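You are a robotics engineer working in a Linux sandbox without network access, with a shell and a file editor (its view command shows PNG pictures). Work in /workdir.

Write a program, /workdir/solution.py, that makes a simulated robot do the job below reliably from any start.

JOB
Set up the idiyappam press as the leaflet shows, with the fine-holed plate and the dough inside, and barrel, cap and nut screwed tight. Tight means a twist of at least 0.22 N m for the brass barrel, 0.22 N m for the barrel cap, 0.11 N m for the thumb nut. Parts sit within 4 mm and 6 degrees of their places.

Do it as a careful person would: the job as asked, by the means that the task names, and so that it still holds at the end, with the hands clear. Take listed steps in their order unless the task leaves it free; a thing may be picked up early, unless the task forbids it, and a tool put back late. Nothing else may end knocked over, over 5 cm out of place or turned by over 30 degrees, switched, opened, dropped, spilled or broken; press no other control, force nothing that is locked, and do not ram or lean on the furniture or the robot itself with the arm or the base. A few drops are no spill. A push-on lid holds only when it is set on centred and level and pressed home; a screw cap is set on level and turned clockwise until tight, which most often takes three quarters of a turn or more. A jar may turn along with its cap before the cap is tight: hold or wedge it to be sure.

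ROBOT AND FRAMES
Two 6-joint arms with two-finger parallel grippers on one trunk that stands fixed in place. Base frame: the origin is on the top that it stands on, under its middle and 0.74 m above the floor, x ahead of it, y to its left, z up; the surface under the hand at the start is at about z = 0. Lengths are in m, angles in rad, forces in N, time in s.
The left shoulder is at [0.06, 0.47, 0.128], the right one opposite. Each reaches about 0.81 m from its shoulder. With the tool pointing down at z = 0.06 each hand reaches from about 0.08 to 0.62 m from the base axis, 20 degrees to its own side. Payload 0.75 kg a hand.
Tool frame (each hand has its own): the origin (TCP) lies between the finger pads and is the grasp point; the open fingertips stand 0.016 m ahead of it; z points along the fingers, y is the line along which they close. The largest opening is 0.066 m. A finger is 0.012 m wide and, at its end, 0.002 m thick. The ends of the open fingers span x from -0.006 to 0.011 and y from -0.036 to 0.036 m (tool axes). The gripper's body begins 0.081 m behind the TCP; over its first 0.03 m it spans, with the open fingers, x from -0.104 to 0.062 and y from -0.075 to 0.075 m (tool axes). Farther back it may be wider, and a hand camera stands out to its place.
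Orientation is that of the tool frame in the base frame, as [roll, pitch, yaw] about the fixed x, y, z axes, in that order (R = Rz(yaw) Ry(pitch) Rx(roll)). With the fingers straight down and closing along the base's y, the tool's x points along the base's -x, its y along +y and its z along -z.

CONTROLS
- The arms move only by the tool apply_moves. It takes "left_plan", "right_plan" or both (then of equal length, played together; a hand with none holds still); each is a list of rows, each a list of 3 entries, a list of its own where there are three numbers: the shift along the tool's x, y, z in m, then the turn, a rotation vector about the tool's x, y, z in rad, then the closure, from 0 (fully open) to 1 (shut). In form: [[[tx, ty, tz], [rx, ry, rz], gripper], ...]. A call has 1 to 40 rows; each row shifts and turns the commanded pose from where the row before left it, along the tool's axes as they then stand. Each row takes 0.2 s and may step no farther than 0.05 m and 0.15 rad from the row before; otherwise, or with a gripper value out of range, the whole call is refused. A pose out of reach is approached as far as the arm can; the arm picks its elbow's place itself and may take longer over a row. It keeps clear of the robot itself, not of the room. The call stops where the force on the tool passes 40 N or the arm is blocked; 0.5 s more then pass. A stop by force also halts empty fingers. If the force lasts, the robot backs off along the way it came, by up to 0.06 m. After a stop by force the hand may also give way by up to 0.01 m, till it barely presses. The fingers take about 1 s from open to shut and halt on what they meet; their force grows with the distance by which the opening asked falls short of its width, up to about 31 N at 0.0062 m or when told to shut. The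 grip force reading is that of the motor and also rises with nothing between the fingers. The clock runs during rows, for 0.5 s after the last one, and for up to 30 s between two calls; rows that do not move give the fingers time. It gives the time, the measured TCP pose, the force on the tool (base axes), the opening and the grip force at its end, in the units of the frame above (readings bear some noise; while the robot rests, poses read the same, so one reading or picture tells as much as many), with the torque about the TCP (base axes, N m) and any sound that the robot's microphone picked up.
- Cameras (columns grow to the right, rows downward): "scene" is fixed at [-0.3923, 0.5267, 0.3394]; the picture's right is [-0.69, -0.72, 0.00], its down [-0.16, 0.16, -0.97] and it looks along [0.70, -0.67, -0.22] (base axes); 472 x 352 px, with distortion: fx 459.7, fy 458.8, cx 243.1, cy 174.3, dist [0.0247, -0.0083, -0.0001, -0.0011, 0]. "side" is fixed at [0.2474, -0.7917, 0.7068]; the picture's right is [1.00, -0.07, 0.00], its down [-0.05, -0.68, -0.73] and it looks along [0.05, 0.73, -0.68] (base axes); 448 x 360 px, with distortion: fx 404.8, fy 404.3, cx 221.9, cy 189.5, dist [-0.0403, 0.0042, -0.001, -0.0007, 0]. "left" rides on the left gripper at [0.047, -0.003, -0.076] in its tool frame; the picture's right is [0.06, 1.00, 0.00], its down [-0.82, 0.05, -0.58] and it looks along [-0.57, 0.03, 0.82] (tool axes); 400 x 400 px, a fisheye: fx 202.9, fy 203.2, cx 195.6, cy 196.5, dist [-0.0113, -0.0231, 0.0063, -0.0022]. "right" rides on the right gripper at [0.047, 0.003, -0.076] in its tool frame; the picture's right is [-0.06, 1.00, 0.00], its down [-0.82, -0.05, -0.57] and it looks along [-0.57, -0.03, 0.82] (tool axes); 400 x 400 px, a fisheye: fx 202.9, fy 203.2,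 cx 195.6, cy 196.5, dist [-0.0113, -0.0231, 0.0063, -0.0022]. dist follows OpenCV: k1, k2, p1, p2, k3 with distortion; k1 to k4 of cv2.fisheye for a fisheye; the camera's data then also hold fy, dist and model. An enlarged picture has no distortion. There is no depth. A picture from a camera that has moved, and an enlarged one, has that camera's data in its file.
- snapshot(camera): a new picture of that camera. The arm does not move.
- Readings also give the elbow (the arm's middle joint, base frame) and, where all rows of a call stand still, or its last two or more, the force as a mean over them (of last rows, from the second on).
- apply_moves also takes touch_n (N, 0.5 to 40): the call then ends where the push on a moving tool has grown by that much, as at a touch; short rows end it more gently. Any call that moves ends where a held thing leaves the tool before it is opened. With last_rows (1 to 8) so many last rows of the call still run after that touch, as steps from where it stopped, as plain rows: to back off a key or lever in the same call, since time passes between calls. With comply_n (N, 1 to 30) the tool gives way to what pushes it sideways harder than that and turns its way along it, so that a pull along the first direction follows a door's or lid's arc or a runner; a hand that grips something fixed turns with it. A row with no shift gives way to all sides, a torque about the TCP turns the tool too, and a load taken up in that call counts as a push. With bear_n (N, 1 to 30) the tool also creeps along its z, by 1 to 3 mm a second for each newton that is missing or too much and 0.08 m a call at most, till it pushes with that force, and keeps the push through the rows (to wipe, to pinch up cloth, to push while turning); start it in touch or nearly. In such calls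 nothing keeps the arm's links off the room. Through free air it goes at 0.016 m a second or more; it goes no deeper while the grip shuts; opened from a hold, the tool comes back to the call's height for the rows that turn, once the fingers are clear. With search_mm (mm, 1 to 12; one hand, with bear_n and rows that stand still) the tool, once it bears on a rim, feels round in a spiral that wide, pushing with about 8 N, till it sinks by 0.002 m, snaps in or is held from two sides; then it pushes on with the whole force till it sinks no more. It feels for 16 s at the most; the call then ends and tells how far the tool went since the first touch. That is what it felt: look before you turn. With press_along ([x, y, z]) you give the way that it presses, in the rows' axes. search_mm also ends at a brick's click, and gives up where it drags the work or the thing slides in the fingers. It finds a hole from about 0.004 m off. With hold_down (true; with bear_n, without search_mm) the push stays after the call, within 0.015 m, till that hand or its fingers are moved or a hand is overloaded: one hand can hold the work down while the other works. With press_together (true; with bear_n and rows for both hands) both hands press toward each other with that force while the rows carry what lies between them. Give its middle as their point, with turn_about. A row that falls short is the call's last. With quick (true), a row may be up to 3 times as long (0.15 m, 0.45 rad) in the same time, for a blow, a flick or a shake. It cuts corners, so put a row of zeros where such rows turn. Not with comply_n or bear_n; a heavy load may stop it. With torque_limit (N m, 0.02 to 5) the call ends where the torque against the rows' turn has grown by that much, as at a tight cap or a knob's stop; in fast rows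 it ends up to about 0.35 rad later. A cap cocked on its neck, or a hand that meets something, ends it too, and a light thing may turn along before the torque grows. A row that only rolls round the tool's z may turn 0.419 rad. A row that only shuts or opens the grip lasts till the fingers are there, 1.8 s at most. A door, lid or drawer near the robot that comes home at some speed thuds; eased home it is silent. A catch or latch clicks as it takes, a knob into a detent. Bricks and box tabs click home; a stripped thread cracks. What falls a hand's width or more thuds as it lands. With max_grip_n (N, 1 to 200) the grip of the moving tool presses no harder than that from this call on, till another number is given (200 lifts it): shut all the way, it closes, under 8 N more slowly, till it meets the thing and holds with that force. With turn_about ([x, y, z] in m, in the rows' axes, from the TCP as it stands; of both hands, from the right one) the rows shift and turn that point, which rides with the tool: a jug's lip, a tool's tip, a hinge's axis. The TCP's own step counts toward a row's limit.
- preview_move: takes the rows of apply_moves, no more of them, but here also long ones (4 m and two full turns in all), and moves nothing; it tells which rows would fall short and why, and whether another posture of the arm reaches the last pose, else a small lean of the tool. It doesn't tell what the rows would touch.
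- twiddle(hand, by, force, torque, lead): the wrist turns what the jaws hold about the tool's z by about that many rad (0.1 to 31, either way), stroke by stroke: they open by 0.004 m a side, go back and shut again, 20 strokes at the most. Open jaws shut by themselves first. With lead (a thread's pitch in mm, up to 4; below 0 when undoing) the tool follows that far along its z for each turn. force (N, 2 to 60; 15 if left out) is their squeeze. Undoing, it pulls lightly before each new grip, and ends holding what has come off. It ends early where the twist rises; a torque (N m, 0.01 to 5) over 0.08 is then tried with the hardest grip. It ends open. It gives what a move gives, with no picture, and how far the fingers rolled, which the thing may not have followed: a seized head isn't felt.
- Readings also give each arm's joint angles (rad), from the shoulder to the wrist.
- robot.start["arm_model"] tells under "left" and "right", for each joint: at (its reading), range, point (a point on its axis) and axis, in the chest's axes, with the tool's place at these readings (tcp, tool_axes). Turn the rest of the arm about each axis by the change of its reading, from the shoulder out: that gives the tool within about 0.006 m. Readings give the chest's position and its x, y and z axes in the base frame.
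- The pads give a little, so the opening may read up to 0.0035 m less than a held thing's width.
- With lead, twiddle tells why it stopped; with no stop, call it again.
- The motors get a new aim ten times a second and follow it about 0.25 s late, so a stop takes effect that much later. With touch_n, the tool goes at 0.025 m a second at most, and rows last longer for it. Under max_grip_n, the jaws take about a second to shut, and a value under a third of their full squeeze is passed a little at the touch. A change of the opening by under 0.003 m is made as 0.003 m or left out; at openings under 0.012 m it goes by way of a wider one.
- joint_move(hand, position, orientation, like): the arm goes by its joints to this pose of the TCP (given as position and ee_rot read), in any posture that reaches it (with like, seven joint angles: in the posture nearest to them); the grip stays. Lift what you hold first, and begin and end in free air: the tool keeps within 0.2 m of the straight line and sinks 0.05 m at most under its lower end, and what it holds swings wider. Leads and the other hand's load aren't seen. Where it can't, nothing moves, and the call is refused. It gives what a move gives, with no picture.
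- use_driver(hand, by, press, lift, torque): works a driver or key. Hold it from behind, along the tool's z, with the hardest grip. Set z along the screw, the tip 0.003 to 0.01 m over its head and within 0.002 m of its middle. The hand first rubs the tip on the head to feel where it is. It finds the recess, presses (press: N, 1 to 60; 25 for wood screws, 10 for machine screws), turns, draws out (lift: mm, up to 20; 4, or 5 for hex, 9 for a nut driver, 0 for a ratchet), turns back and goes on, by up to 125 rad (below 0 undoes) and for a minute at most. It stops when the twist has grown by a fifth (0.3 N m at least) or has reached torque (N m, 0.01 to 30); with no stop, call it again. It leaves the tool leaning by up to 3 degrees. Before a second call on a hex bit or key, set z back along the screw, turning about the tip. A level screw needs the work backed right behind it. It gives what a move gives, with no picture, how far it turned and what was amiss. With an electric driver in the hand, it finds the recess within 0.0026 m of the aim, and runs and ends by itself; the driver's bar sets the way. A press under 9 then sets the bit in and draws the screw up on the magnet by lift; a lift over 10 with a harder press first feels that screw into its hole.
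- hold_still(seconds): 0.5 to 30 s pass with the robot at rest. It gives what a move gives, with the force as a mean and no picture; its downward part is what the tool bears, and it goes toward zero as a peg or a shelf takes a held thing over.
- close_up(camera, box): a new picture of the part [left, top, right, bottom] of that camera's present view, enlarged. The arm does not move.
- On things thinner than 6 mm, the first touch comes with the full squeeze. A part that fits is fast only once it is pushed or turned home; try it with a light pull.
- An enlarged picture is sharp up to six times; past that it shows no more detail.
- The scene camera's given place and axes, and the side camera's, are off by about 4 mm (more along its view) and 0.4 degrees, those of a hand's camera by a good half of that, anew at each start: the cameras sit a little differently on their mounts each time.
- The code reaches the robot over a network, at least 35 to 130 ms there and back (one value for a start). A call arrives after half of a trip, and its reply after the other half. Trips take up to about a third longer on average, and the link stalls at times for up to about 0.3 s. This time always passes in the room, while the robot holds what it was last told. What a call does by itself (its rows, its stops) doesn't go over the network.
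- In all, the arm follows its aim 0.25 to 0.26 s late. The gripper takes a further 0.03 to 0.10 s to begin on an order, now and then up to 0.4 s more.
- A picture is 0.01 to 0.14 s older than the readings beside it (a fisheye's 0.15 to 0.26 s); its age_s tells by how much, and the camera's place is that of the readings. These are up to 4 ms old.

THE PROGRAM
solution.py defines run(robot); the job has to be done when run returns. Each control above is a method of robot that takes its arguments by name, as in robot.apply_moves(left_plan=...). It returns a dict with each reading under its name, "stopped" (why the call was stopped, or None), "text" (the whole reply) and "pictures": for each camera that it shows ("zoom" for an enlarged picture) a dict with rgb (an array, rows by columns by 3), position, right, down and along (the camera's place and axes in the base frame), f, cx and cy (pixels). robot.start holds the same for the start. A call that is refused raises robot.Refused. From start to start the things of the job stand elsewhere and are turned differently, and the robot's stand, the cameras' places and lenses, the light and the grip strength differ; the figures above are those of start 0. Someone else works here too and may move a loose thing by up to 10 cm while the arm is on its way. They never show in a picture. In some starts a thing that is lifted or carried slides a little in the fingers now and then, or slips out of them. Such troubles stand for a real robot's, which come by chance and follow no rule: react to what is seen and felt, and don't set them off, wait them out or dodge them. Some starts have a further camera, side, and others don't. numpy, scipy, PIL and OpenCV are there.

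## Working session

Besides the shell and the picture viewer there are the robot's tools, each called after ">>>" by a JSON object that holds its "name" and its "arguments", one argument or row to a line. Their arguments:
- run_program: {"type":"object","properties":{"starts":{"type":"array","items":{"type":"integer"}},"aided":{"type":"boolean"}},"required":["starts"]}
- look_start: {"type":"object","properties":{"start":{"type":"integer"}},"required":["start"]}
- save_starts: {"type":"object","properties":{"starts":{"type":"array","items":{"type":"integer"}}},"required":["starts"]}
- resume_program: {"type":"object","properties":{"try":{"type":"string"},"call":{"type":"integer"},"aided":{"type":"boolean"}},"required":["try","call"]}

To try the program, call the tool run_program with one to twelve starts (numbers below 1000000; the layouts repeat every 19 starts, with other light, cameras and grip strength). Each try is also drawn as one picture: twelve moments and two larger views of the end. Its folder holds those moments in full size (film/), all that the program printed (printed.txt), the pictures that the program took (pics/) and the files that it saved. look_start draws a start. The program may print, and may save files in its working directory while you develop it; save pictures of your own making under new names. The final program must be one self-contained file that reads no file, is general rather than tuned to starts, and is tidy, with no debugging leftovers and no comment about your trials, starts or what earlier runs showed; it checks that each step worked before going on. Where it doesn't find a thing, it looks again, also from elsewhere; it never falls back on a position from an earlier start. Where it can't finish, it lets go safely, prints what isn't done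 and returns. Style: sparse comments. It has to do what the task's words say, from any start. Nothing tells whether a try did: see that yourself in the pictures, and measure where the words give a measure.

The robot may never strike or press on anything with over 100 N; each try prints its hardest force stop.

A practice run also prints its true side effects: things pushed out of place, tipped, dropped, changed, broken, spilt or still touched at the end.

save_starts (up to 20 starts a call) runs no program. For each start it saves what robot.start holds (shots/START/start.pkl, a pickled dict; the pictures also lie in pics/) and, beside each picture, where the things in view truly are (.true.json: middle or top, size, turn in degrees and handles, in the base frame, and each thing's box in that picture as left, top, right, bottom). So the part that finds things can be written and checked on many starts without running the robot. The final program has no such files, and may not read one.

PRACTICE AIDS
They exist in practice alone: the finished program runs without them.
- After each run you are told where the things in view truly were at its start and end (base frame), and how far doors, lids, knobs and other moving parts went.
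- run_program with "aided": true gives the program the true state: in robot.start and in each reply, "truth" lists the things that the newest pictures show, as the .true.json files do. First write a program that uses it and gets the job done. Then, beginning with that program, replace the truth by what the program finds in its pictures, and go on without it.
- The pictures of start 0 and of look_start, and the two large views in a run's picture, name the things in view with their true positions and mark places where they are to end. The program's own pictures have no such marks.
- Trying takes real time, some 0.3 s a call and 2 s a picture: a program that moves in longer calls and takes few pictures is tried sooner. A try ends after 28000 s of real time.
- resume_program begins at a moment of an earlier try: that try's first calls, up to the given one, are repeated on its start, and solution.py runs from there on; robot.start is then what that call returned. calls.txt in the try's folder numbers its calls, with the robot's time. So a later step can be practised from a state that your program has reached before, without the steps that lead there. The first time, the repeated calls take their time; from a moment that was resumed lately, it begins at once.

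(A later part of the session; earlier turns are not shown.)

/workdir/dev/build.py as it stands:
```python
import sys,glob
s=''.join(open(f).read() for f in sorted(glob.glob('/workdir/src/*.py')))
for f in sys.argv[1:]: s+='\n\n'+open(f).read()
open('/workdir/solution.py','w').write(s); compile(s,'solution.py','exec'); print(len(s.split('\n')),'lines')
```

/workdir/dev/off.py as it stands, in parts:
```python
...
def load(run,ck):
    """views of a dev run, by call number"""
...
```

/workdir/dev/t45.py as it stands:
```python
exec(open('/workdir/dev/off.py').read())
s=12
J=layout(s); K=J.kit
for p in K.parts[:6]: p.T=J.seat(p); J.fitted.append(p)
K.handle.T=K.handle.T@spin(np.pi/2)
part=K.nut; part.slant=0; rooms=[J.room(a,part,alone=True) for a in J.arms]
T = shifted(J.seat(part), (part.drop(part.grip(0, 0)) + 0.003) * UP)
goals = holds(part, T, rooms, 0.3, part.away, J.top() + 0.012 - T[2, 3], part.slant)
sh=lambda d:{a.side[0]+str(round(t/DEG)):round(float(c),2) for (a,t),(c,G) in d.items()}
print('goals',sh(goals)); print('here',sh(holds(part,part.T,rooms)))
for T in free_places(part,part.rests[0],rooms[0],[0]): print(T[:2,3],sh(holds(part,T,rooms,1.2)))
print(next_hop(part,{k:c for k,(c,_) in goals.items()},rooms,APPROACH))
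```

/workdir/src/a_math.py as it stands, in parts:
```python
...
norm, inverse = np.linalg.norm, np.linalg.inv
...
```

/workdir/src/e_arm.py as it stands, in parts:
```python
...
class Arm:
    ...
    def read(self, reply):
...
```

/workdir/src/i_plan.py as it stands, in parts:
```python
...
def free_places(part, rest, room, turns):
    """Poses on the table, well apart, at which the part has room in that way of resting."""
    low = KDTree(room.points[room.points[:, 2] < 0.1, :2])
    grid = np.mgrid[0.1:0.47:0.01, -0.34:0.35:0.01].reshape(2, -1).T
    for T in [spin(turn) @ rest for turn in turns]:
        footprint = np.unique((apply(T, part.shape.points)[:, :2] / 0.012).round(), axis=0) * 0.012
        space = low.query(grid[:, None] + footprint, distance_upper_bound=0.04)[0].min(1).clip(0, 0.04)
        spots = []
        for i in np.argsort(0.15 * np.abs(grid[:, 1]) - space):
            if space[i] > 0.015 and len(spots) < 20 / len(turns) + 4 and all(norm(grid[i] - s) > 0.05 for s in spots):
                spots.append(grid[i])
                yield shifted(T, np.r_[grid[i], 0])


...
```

```bash
cd /workdir && python3 - <<'E'
p='src/i_plan.py'; s=open(p).read()
s=s.replace('''            if space[i] > 0.015 and len(spots) < 20 / len(turns) + 4 and all(norm(grid[i] - s) > 0.05 for s in spots):
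''','''            if space[i] > 0.015 and all(norm(grid[i] - s) > 0.04 + 0.25 * len(turns) ** 0.5 * abs(s[1]) for s in spots):
''')
open(p,'w').write(s)
E
python3 dev/t45.py 2>&1 | cut -c1-100 | tail -12; export OMP_NUM_THREADS=1 && (python3 dev/kin.py 1 3 4 5 7 8 9 > /tmp/k1.txt 2>&1 & python3 dev/kin.py 10 11 14 16 17 18 > /tmp/k2.txt 2>&1; wait); cat /tmp/k1.txt /tmp/k2.txt
```

```text
[0.3  0.31] {'l0': 0.7, 'l15': 1.05, 'l-15': 1.14, 'l30': 1.57, 'l-30': 1.73, 'l-45': 2.57}
[0.18 0.32] {'l0': 0.93, 'l15': 1.18, 'l-15': 1.35, 'l30': 1.64, 'l-30': 1.95, 'l-45': 2.87}
(<__main__.Arm object at 0x7f7b6024ee90>, array([[ 0.48, -0.87,  0.13, -0.  ],
       [-0.84, -0.5 , -0.22,  0.01],
       [ 0.26,  0.  , -0.97,  0.02],
       [ 0.  ,  0.  ,  0.  ,  1.  ]]), (array([[ 1.  ,  0.  ,  0.  ,  0.32],
       [ 0.  ,  1.  ,  0.  , -0.23],
       [ 0.  ,  0.  ,  1.  ,  0.  ],
       [ 0.  ,  0.  ,  0.  ,  1.  ]]), array([[-0.93,  0.26, -0.25,  0.01],
       [ 0.25,  0.97,  0.07, -0.  ],
       [ 0.26,  0.  , -0.97,  0.02],
       [ 0.  ,  0.  ,  0.  ,  1.  ]])))
1 moved 0 t481 n181 cpu18 fine: l0 barr: l60 doug: l0 plun: l0 cap: r0>(0.22,-0.04,0) l0 hand: r0>(0.37,0.00,0) l0 nut: r30 stem 94 cam+1.0 gap6 q[2.31 0.77 0.62] handle -0
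3 moved 18 t499 n190 cpu16 fine: l0 barr: r45 doug: l0 plun: r30 cap: r0>(0.35,0.00,0) l0 hand: r0>(0.35,0.00,0) l0 nut: r15 stem 136 cam-1.0 gap7 q[ 1.62  1.51 -2.24] handle -0
4 moved 0 t469 n181 cpu13 fine: l0 barr: l15 doug: l0 plun: r15 cap: r15>(0.39,0.04,0) l0 hand: r0>(0.37,0.00,0) l0 nut: r30 stem 111 cam-1.0 gap6 q[ 1.97  1.19 -2.41] handle -0
5 moved 0 t467 n180 cpu12 fine: l0 barr: l105>(0.22,0.14,97) l60 doug: l15 plun: r15 cap: r15>(0.31,-0.02,0) l0 hand: r0 nut: l15 stem 134 cam-1.0 gap7 q[ 1.64  1.48 -2.27] handle -0
7 moved 23 t490 n186 cpu14 fine: l15 barr: l105>(0.19,0.10,97) l60 doug: l15 plun: r0 cap: r15>(0.26,-0.20,0) r0 hand: r0 nut: r15 stem -117 cam-1.0 gap7 q[ 1.97  1.15 -2.37] handle 0
8 moved 29 t505 n195 cpu18 fine: l0 barr: l105>(0.27,0.18,97) l60 doug: l0 plun: r15 cap: r15>(0.38,0.01,0) l0 hand: r15>(0.42,0.04,0) l0 nut: r15 stem 104 cam-1.0 gap7 q[ 2.06  1.11 -2.45] handle -0
9 moved 23 t496 n190 cpu13 fine: l0 barr: r60 doug: l0 plun: r15 cap: r0>(0.30,-0.03,0) l0 hand: r0>(0.28,-0.03,0) l0 nut: r30 stem 135 cam-1.0 gap7 q[ 1.68  1.41 -2.18] handle -0
10 moved 0 t483 n175 cpu13 fine: l15 barr: l120>(0.17,0.30,97) l60 doug: l30 plun: r30 cap: r30>(0.17,-0.24,0) r0 hand: r0 nut: r0 stem -126 cam-1.0 gap4 q[ 1.74  1.28 -2.11] handle -0
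11 moved 0 t494 n188 cpu16 fine: l0 barr: l105>(0.22,0.18,97) l60 doug: l0 plun: r15 cap: r15>(0.35,0.04,0) l0 hand: r0>(0.34,0.00,0) l0 nut: r15 stem 137 cam-1.0 gap7 q[ 1.62  1.49 -2.17] handle -0
14 moved 33 t497 n188 cpu16 fine: l0 barr: l60 doug: l0 plun: r15 cap: r30>(0.41,0.07,0) l0 hand: r15>(0.40,0.04,0) l0 nut: r30 stem 116 cam-1.0 gap6 q[ 1.79  1.28 -2.24] handle 0
16 moved 18 t480 n176 cpu6 fine: l15 barr: l60 doug: l15 plun: r0 cap: r0 hand: r30>(0.23,-0.17,0) r0 nut: r0 stem -93 cam-1.0 gap7 q[ 2.22  0.96 -2.5 ] handle -0
17 moved 0 t497 n183 cpu15 fine: l0 barr: r45 doug: l0 plun: r30 cap: r0>(0.26,-0.06,0) l0 hand: r0>(0.27,-0.05,0) l0 nut: r30 stem 113 cam-1.0 gap7 q[ 1.77  1.24 -2.13] handle 0
18 moved 75 t484 n177 cpu10 fine: l15 barr: l90>(0.32,0.18,97) l60 doug: l30 plun: r15 cap: r0 hand: r0 nut: r0 stem -98 cam-1.0 gap7 q[ 2.    1.   -2.27] handle -0
```

```bash
cd /workdir && python3 dev/build.py dev/o_dev.py && tail -3 solution.py
```

```text
1830 lines
    for a in J.arms: a.read(RB.start); a.aim=None; a.closure=float(np.clip(1-a.width/OPENING,0,1))
def yaws(tag,*names):
    RB.snapshot(camera='scene'); print(tag,' '.join(f"{n} {RB.truth[NM[n]]['yaw']:.0f} z{RB.truth[NM[n]]['centre'][2]}" for n in names))
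```

>>> {"name": "run_program", "arguments": {
  "starts": [1,3,5,18],
  "aided": true
}}

```text
start 1: the program ran to its end; ended at 1298 s after 770 calls; force stops 0; side effects: press dough broken; picture: runs/042_start1/film.png
truly, at the start (base frame, m): press stand middle [0.233, 0.105, 0.036], turned -73.0 degrees; fine-holed plate middle [0.404, 0.346, 0.026], turned -96.0 degrees; dough roll middle [0.285, 0.378, 0.027], turned -96.0 degrees; brass plunger middle [0.461, 0.099, 0.053], turned -152.0 degrees; cross handle middle [0.54, -0.328, 0.008], turned 70.0 degrees; brass barrel middle [0.515, 0.313, 0.029], turned 51.0 degrees; barrel cap middle [0.238, -0.411, 0.012], turned -152.0 degrees; thumb nut middle [0.289, -0.076, 0.01], turned 165.0 degrees; slotted plate middle [0.397, 0.266, 0.026], turned -66.0 degrees; plate rest middle [0.404, 0.346, 0.011], turned -96.0 degrees; leaflet middle [0.625, -0.017, 0.133], turned -95.0 degrees; steel saucer middle [0.285, 0.378, 0.006], turned -96.0 degrees; star plate middle [0.412, 0.425, 0.026], turned -96.0 degrees
truly, at the end (base frame, m): press stand middle [0.233, 0.105, 0.036], turned -73.0 degrees; fine-holed plate middle [0.233, 0.105, 0.072], turned -61.0 degrees; dough roll middle [0.232, 0.105, 0.097], turned -128.0 degrees; brass plunger middle [0.233, 0.105, 0.17], turned 165.0 degrees; cross handle middle [0.233, 0.105, 0.203], turned 165.0 degrees; brass barrel middle [0.233, 0.105, 0.1], turned -135.0 degrees; barrel cap middle [0.233, 0.105, 0.14], turned 26.0 degrees; thumb nut middle [0.289, -0.076, 0.01], turned 165.0 degrees; star plate middle [0.412, 0.425, 0.026], turned -96.0 degrees; steel saucer middle [0.285, 0.378, 0.006], turned -96.0 degrees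; plate rest middle [0.404, 0.346, 0.011], turned -96.0 degrees; slotted plate middle [0.397, 0.266, 0.026], turned -66.0 degrees; steel canister middle [0.69, 0.62, 0.068], turned -76.0 degrees
Trouble: the dough is not to be seen.
Trouble: the handle does not go down to its place.
Trouble: the handle does not go down to its place.
Trouble: the handle does not sit at its place.
Trouble: the handle is not to be seen.
Trouble: the handle is not to be seen.
left to do: ['handle', 'nut'] calls 770 t 1298 cpu 104

start 3: the program ran to its end; ended at 1712 s after 1145 calls; force stops 0; side effects: none; picture: runs/042_start3/film.png
truly, at the start (base frame, m): press stand middle [0.181, 0.004, 0.036], turned 160.0 degrees; fine-holed plate middle [0.307, 0.287, 0.026], turned -88.0 degrees; dough roll middle [0.16, 0.316, 0.027], turned -105.0 degrees; brass plunger middle [0.048, -0.143, 0.053], turned 7.0 degrees; cross handle middle [0.183, -0.249, 0.008], turned 179.0 degrees; brass barrel middle [0.361, 0.04, 0.029], turned -73.0 degrees; barrel cap middle [0.454, -0.296, 0.012], turned 75.0 degrees; thumb nut middle [0.129, -0.158, 0.01], turned -92.0 degrees; slotted plate middle [0.31, 0.207, 0.026], turned -58.0 degrees; leaflet middle [0.563, 0.057, 0.133], turned -90.0 degrees; plate rest middle [0.307, 0.287, 0.011], turned -88.0 degrees; star plate middle [0.305, 0.367, 0.026], turned -88.0 degrees; steel saucer middle [0.16, 0.316, 0.006], turned -105.0 degrees
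truly, at the end (base frame, m): press stand middle [0.19, 0.014, 0.036], turned 161.0 degrees; fine-holed plate middle [0.19, 0.014, 0.072], turned -14.0 degrees; dough roll middle [0.19, 0.013, 0.099], turned -33.0 degrees; brass plunger middle [0.19, 0.014, 0.173], turned -66.0 degrees; cross handle middle [0.335, 0.011, 0.008], turned -90.0 degrees; brass barrel middle [0.19, 0.014, 0.1], turned 136.0 degrees; barrel cap middle [0.19, 0.014, 0.14], turned 32.0 degrees; thumb nut middle [0.129, -0.158, 0.01], turned -92.0 degrees; star plate middle [0.305, 0.367, 0.026], turned -88.0 degrees; plate rest middle [0.307, 0.287, 0.011], turned -88.0 degrees; steel saucer middle [0.16, 0.316, 0.006], turned -105.0 degrees; steel canister middle [0.59, 0.62, 0.068], turned -76.0 degrees; slotted plate middle [0.31, 0.207, 0.026], turned -58.0 degrees
Trouble: the fine-holed plate does not sit at its place.
Trouble: the plunger does not go down to its place.
Trouble: the right arm cannot go straight to its place.
Trouble: the right arm cannot go straight to its place.
Trouble: the handle does not go down to its place.
Trouble: the handle does not go down to its place.
Trouble: the handle does not go down to its place.
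Trouble: the handle does not go down to its place.
Trouble: the handle does not go down to its place.
left to do: ['handle', 'nut'] calls 1145 t 1712 cpu 130

start 5: the program ran to its end; ended at 520 s after 254 calls; force stops 0; side effects: none; picture: runs/042_start5/film.png
truly, at the start (base frame, m): press stand middle [0.188, 0.008, 0.036], turned 114.0 degrees; fine-holed plate middle [0.35, 0.253, 0.026], turned -92.0 degrees; dough roll middle [0.074, 0.281, 0.027], turned -120.0 degrees; brass plunger middle [0.206, -0.243, 0.053], turned -116.0 degrees; cross handle middle [0.338, -0.206, 0.008], turned 82.0 degrees; brass barrel middle [0.228, 0.213, 0.029], turned 169.0 degrees; barrel cap middle [0.123, -0.202, 0.012], turned -44.0 degrees; thumb nut middle [0.355, -0.057, 0.01], turned 155.0 degrees; slotted plate middle [0.347, 0.173, 0.026], turned -62.0 degrees; plate rest middle [0.35, 0.253, 0.011], turned -92.0 degrees; leaflet middle [0.523, -0.032, 0.133], turned -96.0 degrees; star plate middle [0.353, 0.333, 0.026], turned -92.0 degrees; steel saucer middle [0.074, 0.281, 0.006], turned -120.0 degrees
truly, at the end (base frame, m): press stand middle [0.182, 0.031, 0.036], turned 119.0 degrees; fine-holed plate middle [0.35, 0.253, 0.026], turned -92.0 degrees; dough roll middle [0.074, 0.281, 0.027], turned -120.0 degrees; brass plunger middle [0.206, -0.243, 0.053], turned -116.0 degrees; cross handle middle [0.338, -0.206, 0.008], turned 82.0 degrees; brass barrel middle [0.228, 0.213, 0.029], turned 169.0 degrees; barrel cap middle [0.123, -0.202, 0.012], turned -44.0 degrees; thumb nut middle [0.355, -0.057, 0.01], turned 155.0 degrees; star plate middle [0.353, 0.333, 0.026], turned -92.0 degrees; plate rest middle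 [0.35, 0.253, 0.011], turned -92.0 degrees; steel canister middle [0.59, 0.62, 0.068], turned -76.0 degrees; steel saucer middle [0.074, 0.281, 0.006], turned -120.0 degrees; slotted plate middle [0.347, 0.173, 0.026], turned -62.0 degrees
Trouble: the left arm was stopped on its way.
Trouble: the left arm was stopped on its way.
Trouble: the left arm was stopped on its way.
Trouble: the left arm was stopped on its way.
Trouble: the left arm was stopped on its way.
left to do: ['fine-holed plate', 'barrel', 'dough', 'plunger', 'cap', 'handle', 'nut'] calls 254 t 520 cpu 54

start 18: the program ran to its end; ended at 942 s after 388 calls; force stops 5, the hardest at 40 N; side effects: none; picture: runs/042_start18/film.png
truly, at the start (base frame, m): press stand middle [0.39, -0.024, 0.036], turned -55.0 degrees; fine-holed plate middle [0.434, 0.298, 0.026], turned -89.0 degrees; dough roll middle [0.276, 0.32, 0.027], turned -111.0 degrees; brass plunger middle [0.158, -0.037, 0.053], turned 67.0 degrees; cross handle middle [0.395, -0.316, 0.008], turned 89.0 degrees; brass barrel middle [0.261, 0.197, 0.029], turned -164.0 degrees; barrel cap middle [0.192, -0.242, 0.012], turned 115.0 degrees; thumb nut middle [0.467, -0.172, 0.01], turned -89.0 degrees; slotted plate middle [0.435, 0.218, 0.026], turned -59.0 degrees; leaflet middle [0.641, -0.019, 0.133], turned -86.0 degrees; plate rest middle [0.434, 0.298, 0.011], turned -89.0 degrees; steel saucer middle [0.276, 0.32, 0.006], turned -111.0 degrees; star plate middle [0.432, 0.378, 0.026], turned -89.0 degrees
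truly, at the end (base frame, m): press stand middle [0.373, -0.044, 0.036], turned -57.0 degrees; fine-holed plate middle [0.434, 0.298, 0.026], turned -89.0 degrees; dough roll middle [0.276, 0.32, 0.027], turned -111.0 degrees; brass plunger middle [0.158, -0.037, 0.053], turned 67.0 degrees; cross handle middle [0.395, -0.316, 0.008], turned 89.0 degrees; brass barrel middle [0.261, 0.197, 0.029], turned -164.0 degrees; barrel cap middle [0.192, -0.242, 0.012], turned 115.0 degrees; thumb nut middle [0.467, -0.172, 0.01], turned -89.0 degrees; star plate middle [0.432, 0.378, 0.026], turned -89.0 degrees; steel saucer middle [0.276, 0.32, 0.006], turned -111.0 degrees; plate rest middle [0.434, 0.298, 0.011], turned -89.0 degrees; slotted plate middle [0.435, 0.218, 0.026], turned -59.0 degrees; steel canister middle [0.69, 0.62, 0.068], turned -76.0 degrees
Trouble: the right arm was stopped on its way.
Trouble: the right arm was stopped on its way.
Trouble: the right arm was stopped on its way.
Trouble: the right arm was stopped on its way.
Trouble: the right arm was stopped on its way.
left to do: ['fine-holed plate', 'barrel', 'dough', 'plunger', 'cap', 'handle', 'nut'] calls 388 t 942 cpu 100
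```

```bash
cd /workdir && ls runs | tail -5
```

```text
041_start0
042_start1
042_start18
042_start3
042_start5
```

```bash
cd /workdir && python3 dev/lg.py 042 | cut -c1-1500
```

```text
# 042_start1
h61 h61 missing:0],-5] 
 85 fine: l0 
 110 barr: l60 5.2 5.2 5.2T 0.1T 
 188 doug: X@188<the dough is not to be seen> RECOVER@188 missing:-5] 
 207 doug: l0 
 236 plun: l0 
 263 cap:: r0 [210 -40 0]L0 l0 5.2 5.2 5.2 0.4T 0.1T 
 376 hand: r0 [340 -10 0]L0 l0 lowq@414(plun 0.29) BLOCKED@425 lowq@430(plun 0.35) BLOCKED@437 lowq@441(stan 0.57) lowq@442(plun 0.47) BLOCKED@450 lowq@455(plun 0.40) BLOCKED@466 lowq@470(stan 0.58) lowq@471(plun 0.38) BLOCKED@477 X@478<the handle does not go down to its place> RECOVER@478 lowq@507(hand 0.22) lowq@508(hand 0.22) lowq@509(hand 0.19) 
 509 hand: l0 lowq@523(plun 0.34) BLOCKED@531 lowq@536(plun 0.42) BLOCKED@543 lowq@547(stan 0.59) lowq@548(plun 0.38) BLOCKED@556 lowq@560(stan 0.56) lowq@561(plun 0.27) BLOCKED@568 lowq@572(stan 0.56) lowq@573(plun 0.25) BLOCKED@583 X@584<the handle does not go down to its place> RECOVER@584 lowq@613(hand 0.22) lowq@614(hand 0.23) lowq@615(hand 0.18) 
 615 hand: l0 lowq@632(plun 0.39) BLOCKED@640 lowq@645(plun 0.45) BLOCKED@656 lowq@661(plun 0.59) UNSEATED@676 X@676<the handle does not sit at its place> RECOVER@676 missing:0] lowq@722(hand 0.22) lowq@723(hand 0.24) lowq@724(hand 0.17) 
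 724 hand: X@724<the handle is not to be seen> RECOVER@724 missing:0] 
 767 hand: X@767<the handle is not to be seen> | end  767 1287 
# 042_start18
h61 h61 missing:0],-5] 
 86 fine: !@98<stops so far: 1, the hardest at 40 N | stopped in row 5 (right hand): the force on the tool passed its limit a> X@98<the right arm was stopped on its way> RECOVER@98 h61 h61 missing:0],-5] 
 154 fine: !@167<stops so far: 2, the hardest at 40 N | stopped in row 5 (right hand): the force on the tool passed its limit a> X@167<the right arm was stopped on its way> RECOVER@167 h61 h61 missing:0],-5] 
 223 fine: !@236<stops so far: 3, the hardest at 40 N | stopped in row 6 (right hand): the force on the tool passed its limit a> X@236<the right arm was stopped on its way> RECOVER@236 !@239<stops so far: 3, the hardest at 40 N | stopped in row 4 (right hand): the held thing left the tool; the comman> X@239<the right arm was stopped on its way> h61 h61 missing:0],-5] 
 292 fine: !@307<stops so far: 4, the hardest at 40 N | stopped in row 3 (right hand): the force on the tool passed its limit a> X@307<the right arm was stopped on its way> RECOVER@307 h61 h61 missing:0],-5] 
 363 fine: !@378<stops so far: 5, the hardest at 40 N | stopped in row 3 (right hand): the force on the tool passed its limit a> X@378<the right arm was stopped on its way> | end  386  935 
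# 042_start3
h61 
 59 fine: l0 UNSEATED@104 X@104<the fine-holed plate does not sit at its place> RECOVER@104 h0 h2 h0 h1 missing:1],spare 
 160 fine: 
 160 barr: r45 BLOCKED@186 5.2 5.2 5.2 0.3T 0.1T 
 267 doug: l0 
 297 plun: r30 BLOCKED@321 BLOCKED@332 BLOCKED@343 BLOCKED@355 BLOCKED@369 X@370<the plunger does not go down to its place> RECOVER@370 lowq@400(plun 0.29) lowq@401(plun 0.33) lowq@402(plun 0.36) 
 402 plun: r30 X@408<the right arm cannot go straight to its place> RECOVER@408 
 428 plun: r30 X@433<the right arm cannot go straight to its place> RECOVER@433 
 457 plun: r30 
 490 cap:: r0 [350 0 0]L0 l0 5.2 5.2 5.2 0.1T 0.2T 
 608 hand: r0 [330 10 0]L0 l0 lowq@641(plun 0.40) BLOCKED@648 lowq@653(plun 0.49) BLOCKED@661 lowq@666(plun 0.32) BLOCKED@677 lowq@682(plun 0.31) BLOCKED@688 lowq@693(plun 0.35) BLOCKED@704 X@705<the handle does not go down to its place> RECOVER@705 lowq@734(hand 0.22) lowq@735(hand 0.23) lowq@736(hand 0.20) 
 736 hand: l0 lowq@752(plun 0.41) BLOCKED@762 lowq@767(plun 0.35) BLOCKED@777 lowq@782(plun 0.33) BLOCKED@792 lowq@797(plun 0.32) BLOCKED@804 lowq@809(plun 0.32) BLOCKED@816 X@817<the handle does not go down to its place> RECOVER@817 lowq@846(hand 0.22) lowq@847(hand 0.20) lowq@848(hand 0.20) 
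 848 hand: l0 lowq@862(plun 0.44) BLOCKED@872 lowq@877(plun 0.44) BLOCKED@885 lowq@890(plun 0.34) BLOCKED@901 lowq@906(plun 0.31) BLOCKED@912 lowq@917(plun 0.32) BLOCKED@923 X@924<the handle does not go down to its place> RECOVER@924 lowq@953(hand 0.22) lowq@954(hand 0.20) lowq@955(hand 0.19) 
 955 hand: l0 lowq@971(plun 0.42) BLOCKED@982 lowq@987(plun 0.29) BLOCKED@994 lowq@999(plun 0.28) BLOCKED@1008 lowq@1013(plun 0.32) BLOCKED@1019 lowq@1024(plun 0.32) BLOCKED@1030 X@1031<the handle does not go down to its place> RECOVER@1031 lowq@1060(hand 0.20) lowq@1061(hand 0.22) lowq@1062(hand 0.20) 
 1062 hand: l0 lowq@1076(plun 0.40) BLOCKED@1082 lowq@1087(plun 0.40) BLOCKED@1096 lowq@1101(plun 0.30) BLOCKED@1107 lowq@1112(plun 0.31) BLOCKED@1121 lowq@1126(plun 0.30) BLOCKED@1134 X@1135<the handle does not go down to its place> | end 1142 1705 
# 042_start5
h61 h61 
 85 fine: !@96<stopped in row 4 (left hand): the held thing left the tool; the commanded pose is now the measured one> X@96<the left arm was stopped on its way> RECOVER@96 h61 
 123 fine: !@133<stopped in row 5 (left hand): the held thing left the tool; the commanded pose is now the measured one> X@133<the left arm was stopped on its way> RECOVER@133 h61 
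 160 fine: !@171<stopped in row 5 (left hand): the held thing left the tool; the commanded pose is now the measured one> X@171<the left arm was stopped on its way> RECOVER@171 h61 
 198 fine: !@207<stopped in row 4 (left hand): the held thing left the tool; the commanded pose is now the measured one> X@207<the left arm was stopped on its way> RECOVER@207 h61 
 234 fine: !@246<stopped in row 4 (left hand): the held thing left the tool; the commanded pose is now the measured one> X@246<the left arm was stopped on its way> | end  246  509 
```

```bash
cd /workdir && python3 dev/lg.py 042_start5 85 100; python3 dev/lg.py 042_start18 86 100; python3 dev/lg.py 042_start3 59 104
```

```text
# 042_start5
85 209 fit fine-ho q0.70 d [-0.2 1.3 1.6 0.4 -0.1 0.3] at [356.7 255.8 23.7] L0.5 err [6.7 2.8 1.7]
85 209 hole_count . [357 256 24]L0
85 209 -> hole_count 61
85 209 -> take_stock stand [10 1 0] fine-ho [7 3 2] barrel [8 0 0] dough [8 0 0] plunger [11 0 -1] cap [10 1 0] handle [10 1 0] nut [12 2 -1] leaflet [10 8 -1] plate r [6 1 -5] saucer [8 0 -
85 209 == mount fine-holed plate: ck_85
85 209 mount fine-ho
85 209 place_stand
85 209 pick left stand [1 -6 77]L165
88 215 fit stand q0.76 d [1.5 -1.6 -0. 0.1 -0. -0.1] at [199.3 7.5 -0. ] L0.2 err [11.3 -0.6 0.5]
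90 217 fit stand q0.76 d [-0.1 -0. 0.5 0. -0.1 -0.2] at [199.2 7.5 0.5] L0.2 err [11.1 -0.6 1. ]
92 218 fit stand q0.76 d [0.2 -0.1 0.1 0. 0.1 0. ] at [199.4 7.3 0.5] L0.2 err [11.3 -0.7 1. ]
94 220 close_on left stand
95 222 -> close_on w54.4
96 224 !! stopped in row 4 (left hand): the held thing left the tool; the commanded pose is now the measured one
96 224 x the left arm was stopped on its way
96 224 x the left arm was stopped on its way
96 224 x the left arm was stopped on its way
96 224 == recover: ck_96
96 224 recover fine-ho
96 224 free_hands
# 042_start18
86 218 fit fine-ho q0.74 d [0.4 -0. 1.1 0.1 0.3 0.7] at [431.5 300.2 23. ] L0.3 err [-2.4 2.2 1. ]
86 218 hole_count . [432 300 23]L0
86 218 -> hole_count 61
86 218 -> take_stock stand [3 2 1] fine-ho [-2 2 1] barrel [-2 0 0] dough NONE plunger [2 0 0] cap [4 0 0] handle [2 1 0] nut [4 1 -1] leaflet [2 8 -1] plate r [-3 3 -5] saucer NONE spare p 
86 218 == mount fine-holed plate: ck_86
86 218 mount fine-ho
86 218 place_stand
86 218 pick right stand [0 0 79]L165
90 227 fit stand q0.72 d [-2.5 -0.6 0. -0.1 -0.2 -0.1] at [390.9 -22.9 0. ] L0.2 err [0.8 1.2 0.5]
92 228 fit stand q0.71 d [-0.1 -0. -0.4 0.1 -0.1 -0.1] at [390.8 -23. -0.3] L0.3 err [0.7 1.1 0.2]
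94 230 fit stand q0.71 d [0.1 -0.1 -0. 0. -0. 0.2] at [391. -23.1 -0.3] L0.3 err [0.8 1. 0.2]
94 230 close_on right stand
95 232 -> close_on w54.4
97 233 fit stand q0.70 d [3.3 3.2 -2.4 3. -2.4 2.9] at [385.4 -29.1 10.3] L0.9 err [-0.1 0.8 0.8]
97 233 put_down right [337 -78 0]L0 [0 0 79]L165
98 235 !! stops so far: 1, the hardest at 40 N | stopped in row 5 (right hand): the force on the tool passed its limit at 40 N (the readings are from after the stop); the commanded pose is n
98 235 x the right arm was stopped on its way
98 235 x the right arm was stopped on its way
98 235 x the right arm was stopped on its way
98 235 == recover: ck_98
98 235 recover fine-ho
98 235 free_hands
99 236 set_aside right
99 236 put_down right [391 -23 0]L0 [0 0 79]L165
# 042_start3
59 112 fit fine-ho q0.73 d [-0.1 -0.3 1.1 -0.3 -0.1 -0.1] at [311.7 284.5 23.1] L0.3 err [4.6 -2.5 1.1]
59 112 hole_count . [312 284 23]L0
59 112 -> hole_count 61
59 112 -> take_stock stand [2 -1 1] fine-ho [5 -3 1] barrel [2 -2 0] dough [5 0 0] plunger [0 2 -1] cap [-2 -5 0] handle [0 0 0] nut [1 1 -1] leaflet [3 -7 -1] plate r [5 -2 -5] saucer [5 0 
59 112 == mount fine-holed plate: ck_59
59 112 mount fine-ho
59 112 place_stand
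59 112 pick left stand [6 0 77]L165
62 118 fit stand q0.72 d [-0. -0.1 -0.1 0.1 -0.1 -0. ] at [182.6 2.9 -0.1] L0.1 err [1.6 -1.1 0.4]
64 119 fit stand q0.71 d [0.2 0.3 0.4 -0. -0.1 0.2] at [182.9 3.2 0.3] L0.2 err [1.8 -0.8 0.8]
66 121 fit stand q0.72 d [-0.1 0.2 0.2 -0. 0. -0.1] at [182.8 3.4 0.5] L0.1 err [1.8 -0.6 1. ]
66 121 close_on left stand
67 123 -> close_on w54.4
69 124 fit stand q0.74 d [-0.9 -1.1 -0.3 -0.8 0.6 0.4] at [181. 12.9 16.1] L2.9 err [1.7 -0.8 0.6]
69 124 put_down left [191 11 0]L0 [6 0 77]L165
71 126 fit stand q0.75 d [-0. 0. -0. 0. 0. 0.] at [191.4 17.9 16.4] L3.1 err [2. -0.9 0.9]
75 130 fit stand q0.72 d [1. 1.6 0.1 0.2 -0.1 1.1] at [191.6 12.6 0.1] L0.2 err [1.6 -1.5 0.6]
75 130 hop fine-ho left tilt 0 None
75 130 pick left fine-ho [-3 0 20]L180
78 138 fit fine-ho q0.67 d [-0.1 0.5 -0.6 0.3 0.2 0.5] at [311.5 285. 22.4] L0.0 err [4.5 -2. 0.4]
80 140 fit fine-ho q0.73 d [0.3 -0.1 0.5 0.6 -0.1 0.5] at [311.8 284.9 22.9] L0.6 err [4.8 -2.1 0.9]
82 141 fit fine-ho q0.76 d [-0.1 0. -0.3 -0.2 0.1 0.1] at [311.7 284.9 22.6] L0.4 err [4.7 -2.1 0.6]
84 143 close_on left fine-ho
85 145 -> close_on w44.5
87 146 fit fine-ho q0.79 d [0.2 -0.2 0.7 -0.3 -0.3 0. ] at [310.4 285.5 63.3] L0.2 err [4.4 -2.5 1.3]
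87 146 put_on left fine-ho
89 151 fit fine-ho q0.80 d [-0. -0. -0. 0. 0.2 -0. ] at [239.3 26.2 83.8] L0.5 err [2.3 -1.8 0.8]
90 151 fit stand q0.74 d [-0.2 0. 0.2 -0.1 0. 0.1] at [191.5 12.6 0.3] L0.1 err [1.5 -1.4 0.8]
92 153 fit fine-ho q0.79 d [-0. -0. 0. -0.2 0.1 0. ] at [191.5 12. 77.8] L0.4 err [1.5 -1. 0.8]
98 158 insert left fine-ho [191 12 68]L0
98 158 lower left [191 12 71]L0
100 161 -> lower True left [0.4 0.4 -0.1 0.1 -0.1 -0.1]
100 161 -> insert True
102 164 is_seated left fine-ho 0.000
103 164 fit stand q0.72 d [0.1 -0. 0. 0. 0.1 -0.2] at [191.6 12.6 0.3] L0.1 err [1.6 -1.4 0.8]
104 164 fit fine-ho q0.71 d [-1.2 0.5 4.2 0.5 4. -0.1] at [190.1 12.9 72.5] L4.1 err [0.4 -1.1 4.4]
104 164 -> is_seated False
104 164 x the fine-holed plate does not sit at its place
104 164 x the fine-holed plate does not sit at its place
104 164 == recover: ck_104
104 164 recover fine-ho
104 164 free_hands
```

```bash
cd /workdir && cat > dev/rd.py <<'E'
"""rd.py run from to: readings"""
import sys,pickle,glob,numpy as np
np.set_printoptions(suppress=True,linewidth=200,precision=2)
run=glob.glob('/workdir/runs/'+sys.argv[1])[0]
for n,k,r in pickle.load(open(run+'/log.pkl','rb')):
    if int(sys.argv[2])<=r['call']<=int(sys.argv[3]) and n not in('close_up','snapshot'):
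        h=k.get('hand') or ('left' if 'left_plan' in k else 'right'); rows=k.get(h+'_plan') or []
        T={t['name']:t for t in r.get('truth') or []}
        print(r['call'],n[:5],h[0],len(rows),'sum',(np.sum([x[0] for x in rows],0)*1e3).round(1) if rows else '','pos',(np.array(r[h+'_position'])*1e3).round(1),'F',r[h+'_ft_force'],'M',r[h+'_moment'],'w',r[h+'_gripper_width'],'g',r[h+'_grip_force'],r['stopped'] and r['stopped'][:30],*[(T[x]['centre'],T[x]['yaw'],T[x].get('tilt')) for x in sys.argv[4:] if x in T])
E
python3 dev/rd.py 042_start5 93 97 'press stand'; python3 dev/rd.py 042_start18 93 102 'press stand'; python3 dev/rd.py 042_start3 65 74 'press stand'; grep -n "leaflet\|Leaflet" -r /workdir/*.md /workdir/*.txt 2>/dev/null | head; ls /workdir
```

```text
93 apply l 1 sum [0.2 0.  0.3] pos [196.8  15.8  72.3] F [0.6, -1.0, 2.7] M [0.16, 0.02, -0.04] w 0.066 g 0.1 None ([0.188, 0.008, 0.036], 114.0, 0)
94 apply l 1 sum [ 1.7 -2.3 -2.5] pos [196.4  14.3  72.4] F [-1.4, 5.0, -0.2] M [-0.1, -0.08, 0.04] w 0.066 g 0.0 None ([0.188, 0.008, 0.036], 114.0, 0)
95 apply l 3 sum [0. 0. 0.] pos [195.9  14.7  72.4] F [-2.6, 7.8, 2.0] M [-0.05, -0.09, 0.01] w 0.0544 g 22.9 None ([0.188, 0.008, 0.036], 114.0, 0)
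96 apply l 5 sum [  7.7  -0.8 -52.2] pos [198.1  14.3 115.7] F [-0.5, 3.2, -0.7] M [-0.18, -0.02, 0.0] w 0.0 g 18.0 stopped in row 4 (left hand):  ([0.187, 0.013, 0.036], 117.0, 0)
97 apply l 2 sum [0. 0. 0.] pos [197.9  14.1 115.2] F [1.1, -3.7, 1.5] M [0.16, 0.01, -0.04] w 0.02 g 0.0 None ([0.187, 0.013, 0.036], 117.0, 0)
93 apply r 4 sum [-0.1 -0.9 24.1] pos [392.2 -31.2  76.6] F [-0.9, -1.9, 1.8] M [-0.04, 0.09, 0.01] w 0.066 g 0.0 None ([0.39, -0.024, 0.036], -55.0, 0)
95 apply r 3 sum [0. 0. 0.] pos [392.3 -30.2  76.6] F [-1.5, -1.1, 2.2] M [0.25, 0.17, 0.05] w 0.0544 g 28.1 None ([0.39, -0.024, 0.036], -55.0, 0)
96 apply r 5 sum [-16.8   4.2 -56. ] pos [386.  -35.6  89.8] F [-0.1, 0.5, -18.2] M [0.12, -0.07, -0.02] w 0.054 g 26.0 None ([0.385, -0.03, 0.046], -52.0, 1)
98 apply r 8 sum [75.9  1.5 -4.6] pos [364.7 -58.3  79.5] F [-6.2, -7.8, -10.9] M [0.16, -0.12, -0.05] w 0.0539 g 26.4 stopped in row 5 (right hand): ([0.362, -0.055, 0.036], -52.0, 0)
99 apply l 1 sum [0. 0. 0.] pos [305.1 500.6 248.3] F [0.5, 0.8, 0.3] M [-0.05, 0.04, 0.0] w 0.066 g 0.1 None ([0.362, -0.055, 0.036], -52.0, 0)
100 joint r 0 sum  pos [364.7 -58.3  79.4] F [4.5, 4.7, 0.7] M [-0.18, 0.03, -0.01] w 0.0539 g 26.2 None ([0.362, -0.055, 0.036], -52.0, 0)
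101 apply r 4 sum [-43.   -0.  -31.3] pos [386.5 -33.  105.5] F [-6.2, -8.3, -14.8] M [0.05, 0.08, -0.06] w 0.0539 g 26.5 None ([0.386, -0.027, 0.062], -52.0, 6)
65 apply l 4 sum [ 0.1 -0.2 23.8] pos [188.7  13.7  76.5] F [0.5, -0.2, 2.4] M [0.17, 0.04, -0.04] w 0.066 g 0.0 None ([0.181, 0.004, 0.036], 160.0, 0)
67 apply l 3 sum [0. 0. 0.] pos [188.5  13.4  74.9] F [1.2, -0.7, 4.3] M [0.01, -0.14, 0.08] w 0.0544 g 33.2 None ([0.181, 0.004, 0.036], 160.0, 0)
68 apply l 5 sum [ 13.3  -2.2 -52.2] pos [188.5  19.6  91.2] F [1.4, -2.4, -19.4] M [-0.08, -0.07, 0.06] w 0.0544 g 33.2 None ([0.18, 0.013, 0.052], 160.0, 3)
70 apply l 3 sum [-10.9  -0.5  -7. ] pos [198.5  24.3  91.6] F [3.5, -8.9, -17.8] M [-0.1, -0.06, 0.08] w 0.0544 g 32.9 None ([0.19, 0.017, 0.052], 160.0, 3)
72 apply l 5 sum [-6.3  1.7 40.7] pos [196.9  22.3  75.4] F [3.7, -3.6, -2.8] M [0.42, 0.24, -0.15] w 0.0541 g 31.6 None ([0.19, 0.014, 0.036], 161.0, 0)
73 apply l 2 sum [0. 0. 0.] pos [195.   19.1  79.4] F [0.3, -1.7, -2.2] M [-0.11, -0.16, 0.02] w 0.066 g 0.1 None ([0.19, 0.014, 0.036], 161.0, 0)
74 apply l 6 sum [  1.6  -2.  -68.2] pos [206.3  27.6 143.1] F [0.3, 0.5, -2.6] M [-0.11, -0.04, 0.05] w 0.066 g 0.1 None ([0.19, 0.014, 0.036], 161.0, 0)
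dev
pics
runs
shots
solution.py
src
start0
```

```bash
cd /workdir && python3 dev/lg.py 042_start1 405 437; python3 dev/rd.py 042_start1 415 428 'cross handle' 'brass plunger'; cat dev/mont.py
```

```text
# 042_start1
407 681 close_on left handle
408 682 -> close_on w23.0
410 684 fit handle q0.82 d [0.2 0. 0.2 -0.3 0. -0.1] at [338.9 -4.9 38. ] L0.8 err [0.9 2. -1. ]
410 684 put_on left handle
412 690 fit handle q0.81 d [0.1 -0.2 0.3 -0.4 -0.4 0. ] at [196.3 69.9 240.1] L1.0 err [1.2 2. 0.1]
413 690 fit stand q0.67 d [0.5 -0.3 0. -1.2 -0.9 -1.6] at [235. 106.7 -0.7] L1.8 err [1.4 2.7 -0.2]
414 690 fit plunger q0.29 d [-1.1 -0.5 1.1 0.7 -0.5 0.9] at [231.1 109.6 122.4] L1.9 err [-2.4 5.5 1.9]
416 693 fit handle q0.79 d [0.1 -0. -0.2 0.1 -0.5 0. ] at [230.7 113. 234.6] L0.8 err [1.6 2. -0.4]
421 697 insert left handle [230 113 199]L0
421 697 lower left [230 113 208]L0
425 704 -> lower False left [0.9 -1.7 6.2 -1.1 -0.4 0.1]
425 704 -> insert False
428 707 fit handle q0.82 d [0.1 -0. 0.2 -0.2 -0. -0. ] at [189.2 76.1 244.6] L0.9 err [1.1 2.3 0.6]
429 707 fit stand q0.66 d [-1.1 1. 0. -0.5 -0.8 -0.8] at [234. 107.7 -0.6] L2.6 err [-0.1 4. -0.2]
430 707 fit plunger q0.35 d [1.6 -1.7 -4.4 -0.2 -0.7 -14.5] at [231.1 110.4 116.9] L3.5 err [-3.6 8.1 -2.7]
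432 710 fit handle q0.80 d [-0. -0. -0.1 0.2 -0.2 0.1] at [227.1 115.3 232.6] L0.3 err [2.1 2.2 -0.4]
433 711 insert left handle [226 116 199]L0
433 711 lower left [226 116 208]L0
437 718 -> lower False left [1.2 -1.6 5.2 -0.9 -0.3 -0.1]
437 718 -> insert False
# 042_start18
415 apply l 5 sum [49.4 23.1  2.9] pos [225.2 115.4 256.7] F [3.6, -7.7, 1.7] M [0.18, 0.04, 0.0] w 0.023 g 32.3 None ([0.229, 0.111, 0.243], 77.0, 0) ([0.232, 0.105, 0.173], 71.0, 0)
417 apply l 1 sum [-0.6  1.4  7.6] pos [224.8 116.3 256.6] F [0.6, -1.0, 1.0] M [-0.04, -0.14, 0.04] w 0.023 g 33.3 None ([0.228, 0.112, 0.243], 77.0, 1) ([0.232, 0.105, 0.173], 71.0, 0)
418 apply l 1 sum [-0.9  0.9  1.3] pos [224.7 116.4 256.2] F [0.7, -0.9, 2.7] M [0.1, 0.03, -0.02] w 0.023 g 33.1 None ([0.228, 0.112, 0.242], 77.0, 1) ([0.232, 0.105, 0.173], 71.0, 0)
419 apply l 1 sum [-1.   0.7 -2. ] pos [224.6 116.9 255.1] F [-0.7, 2.4, -1.8] M [0.01, 0.09, -0.01] w 0.023 g 32.6 None ([0.228, 0.113, 0.241], 77.0, 1) ([0.232, 0.105, 0.173], 71.0, 0)
420 apply l 1 sum [-1.5  0.6 -0.4] pos [225.9 116.2 254.5] F [-1.8, 5.8, -2.3] M [0.08, 0.15, 0.0] w 0.023 g 33.1 None ([0.229, 0.112, 0.241], 77.0, 1) ([0.232, 0.105, 0.173], 71.0, 0)
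421 apply l 1 sum [-0.2 -2.3 -4.3] pos [225.3 115.3 255.3] F [0.1, 2.0, -3.2] M [0.07, 0.01, 0.02] w 0.023 g 33.3 None ([0.229, 0.111, 0.241], 77.0, 1) ([0.232, 0.105, 0.173], 71.0, 0)
422 apply l 5 sum [ 3.  -1.6  4.2] pos [225.5 114.8 250.6] F [4.0, -7.7, 3.3] M [0.18, 0.03, 0.0] w 0.023 g 33.3 None ([0.229, 0.11, 0.236], 77.0, 1) ([0.232, 0.105, 0.173], 71.0, 0)
423 apply l 5 sum [0.6 0.9 6.1] pos [224.7 115.5 246.1] F [3.3, -6.6, 4.3] M [0.08, -0.03, -0.02] w 0.023 g 32.2 None ([0.228, 0.111, 0.232], 77.0, 1) ([0.232, 0.105, 0.172], 71.0, 0)
424 apply l 6 sum [-0.9  3.2 15.2] pos [225.1 114.6 240.8] F [1.2, -1.5, 7.3] M [0.07, 0.06, -0.04] w 0.023 g 33.0 None ([0.229, 0.11, 0.227], 77.0, 1) ([0.233, 0.105, 0.167], 71.0, 0)
425 apply l 7 sum [0.6 0.7 6.2] pos [225.8 114.3 236.8] F [0.2, -0.7, 8.4] M [-0.11, -0.14, 0.01] w 0.023 g 32.7 None ([0.229, 0.11, 0.223], 77.0, 1) ([0.233, 0.104, 0.163], 71.0, 1)
426 apply l 5 sum [ -2.9  -0.3 -28. ] pos [226.3 114.4 255. ] F [-2.3, 4.5, -4.9] M [-0.12, -0.03, 0.0] w 0.023 g 33.2 None ([0.23, 0.11, 0.241], 77.0, 1) ([0.233, 0.105, 0.171], 71.0, 0)
427 apply l 6 sum [-42.1 -33.   -7.8] pos [184.7  79.6 266.8] F [1.4, -5.4, 3.1] M [0.14, -0.02, -0.02] w 0.023 g 33.1 None ([0.188, 0.074, 0.253], 75.0, 1) ([0.233, 0.105, 0.172], 71.0, 0)
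import sys,cv2,numpy as np
def mont(files,out,cols=3,scale=1.0,label=True):
    ims=[]
    for f in files:
        im=cv2.imread(f) if isinstance(f,str) else f
        im=cv2.resize(im,None,fx=scale,fy=scale,interpolation=cv2.INTER_CUBIC if scale>1 else cv2.INTER_AREA)
        if label and isinstance(f,str): cv2.putText(im,f.split('/')[-1][:-4],(2,12),0,0.45,(0,255,0),1)
        ims.append(im)
    h=max(i.shape[0] for i in ims); w=max(i.shape[1] for i in ims)
    rows=(len(ims)+cols-1)//cols
    M=np.zeros((rows*h,cols*w,3),np.uint8)
    for k,i in enumerate(ims): M[k//cols*h:k//cols*h+i.shape[0],k%cols*w:k%cols*w+i.shape[1]]=i
    cv2.imwrite(out,M)
if __name__=='__main__':
    mont(sys.argv[4:],sys.argv[1],int(sys.argv[2]),float(sys.argv[3]))
```

```bash
cd /workdir && python3 dev/mont.py /tmp/m.png 3 0.9 runs/042_start1/v0413.jpg runs/042_start1/v0414.jpg runs/042_start1/v0416.jpg runs/042_start3/v0641.jpg runs/042_start3/v0653.jpg runs/042_start3/v0104.jpg; python3 dev/lg.py 039 395 428 | grep -v "stroke\|close_on"
```

```text
# 039_start0
395 612 -> lower True left [-0.4 0.1 2.5 0.1 -0.1 0.2]
395 612 -> insert True
397 615 is_seated right handle 0.000
398 615 fit stand q0.71 d [-0.2 0.6 0.4 0.1 0.3 0.6] at [288.6 -80. 0.2] L0.5 err [0.9 -0.2 0.7]
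399 615 fit plunger q0.72 d [-0.6 -0.8 0.2 -0.2 -0.5 -3.7] at [289.4 -81.2 123. ] L0.4 err [2.6 -1.6 2.5]
400 615 fit handle q0.81 d [-0.5 0.2 -1.1 0.4 0.6 0.1] at [289.8 -81.2 199.3] L0.8 err [2.9 -1.3 0.3]
400 615 -> is_seated True
400 615 -> mount true [0.287, -0.08, 0.207] yaw 80.0 tilt 0
400 615 == mount nut: ck_400
400 615 mount nut
400 615 place_stand
400 615 hop nut right tilt 0 None
400 615 pick right nut [0 0 20]L180
403 622 fit nut q0.69 d [0.9 0.5 -0.2 -0.3 0.5 1.9] at [537.7 -312.6 -0.2] L0.6 err [2.2 -0.6 -1. ]
405 625 fit nut q0.68 d [0.2 -0.2 -0.6 0.5 -0.2 -1.7] at [537.9 -312.8 -0.8] L0.3 err [2.3 -0.9 -1.6]
407 627 fit nut q0.68 d [0.1 0.2 0.5 -0.1 -0.3 -0.8] at [537.9 -312.6 -0.3] L0.2 err [2.4 -0.7 -1.1]
412 632 fit nut q0.72 d [0.3 -0.2 0.1 0.1 0.2 0. ] at [539. -312. 38.9] L0.3 err [2.5 -1. -0.9]
412 632 put_on right nut
414 636 fit nut q0.72 d [-0. 0. 0.1 -0. -0.1 -0. ] at [314.9 -126.3 240.8] L0.1 err [3.3 -0.4 1. ]
415 636 fit stand q0.72 d [0.8 -0.1 -0.3 0. -0.1 -0.3] at [289.4 -80.1 -0.1] L0.4 err [1.7 -0.2 0.4]
416 636 fit handle q0.81 d [-0.5 1.4 -0.1 -0.2 -0. 0.3] at [289.5 -80. 198.9] L0.5 err [2.6 -0. -0.1]
418 639 fit nut q0.70 d [-0. 0. 0.1 0. 0. -0. ] at [288.8 -79.1 235.1] L0.1 err [3.2 -1.2 1.3]
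420 640 insert right nut [290 -80 215]L0
420 640 lower right [290 -80 219]L0
423 645 -> lower True left [0.1 -0.5 2. -0. -0.1 0.1]
423 645 -> insert True
425 648 is_seated right nut 0.005
426 648 fit stand q0.76 d [-0.1 -0.3 -0. 0. 0. 0.1] at [289.4 -80.4 -0.1] L0.4 err [1.6 -0.6 0.4]
427 648 fit handle q0.80 d [0.6 -0.8 -0.4 -0.2 -0.8 -0.1] at [290.2 -81.1 198.5] L0.3 err [2.1 -1.1 -0.5]
428 648 fit nut q0.67 d [0.5 -1.3 1.6 1.1 -0.2 -0. ] at [290.1 -81.4 222. ] L1.1 err [2.5 -1.7 1.2]
428 648 -> is_seated True
428 648 == tighten nut: ck_428
428 648 tighten nut
```

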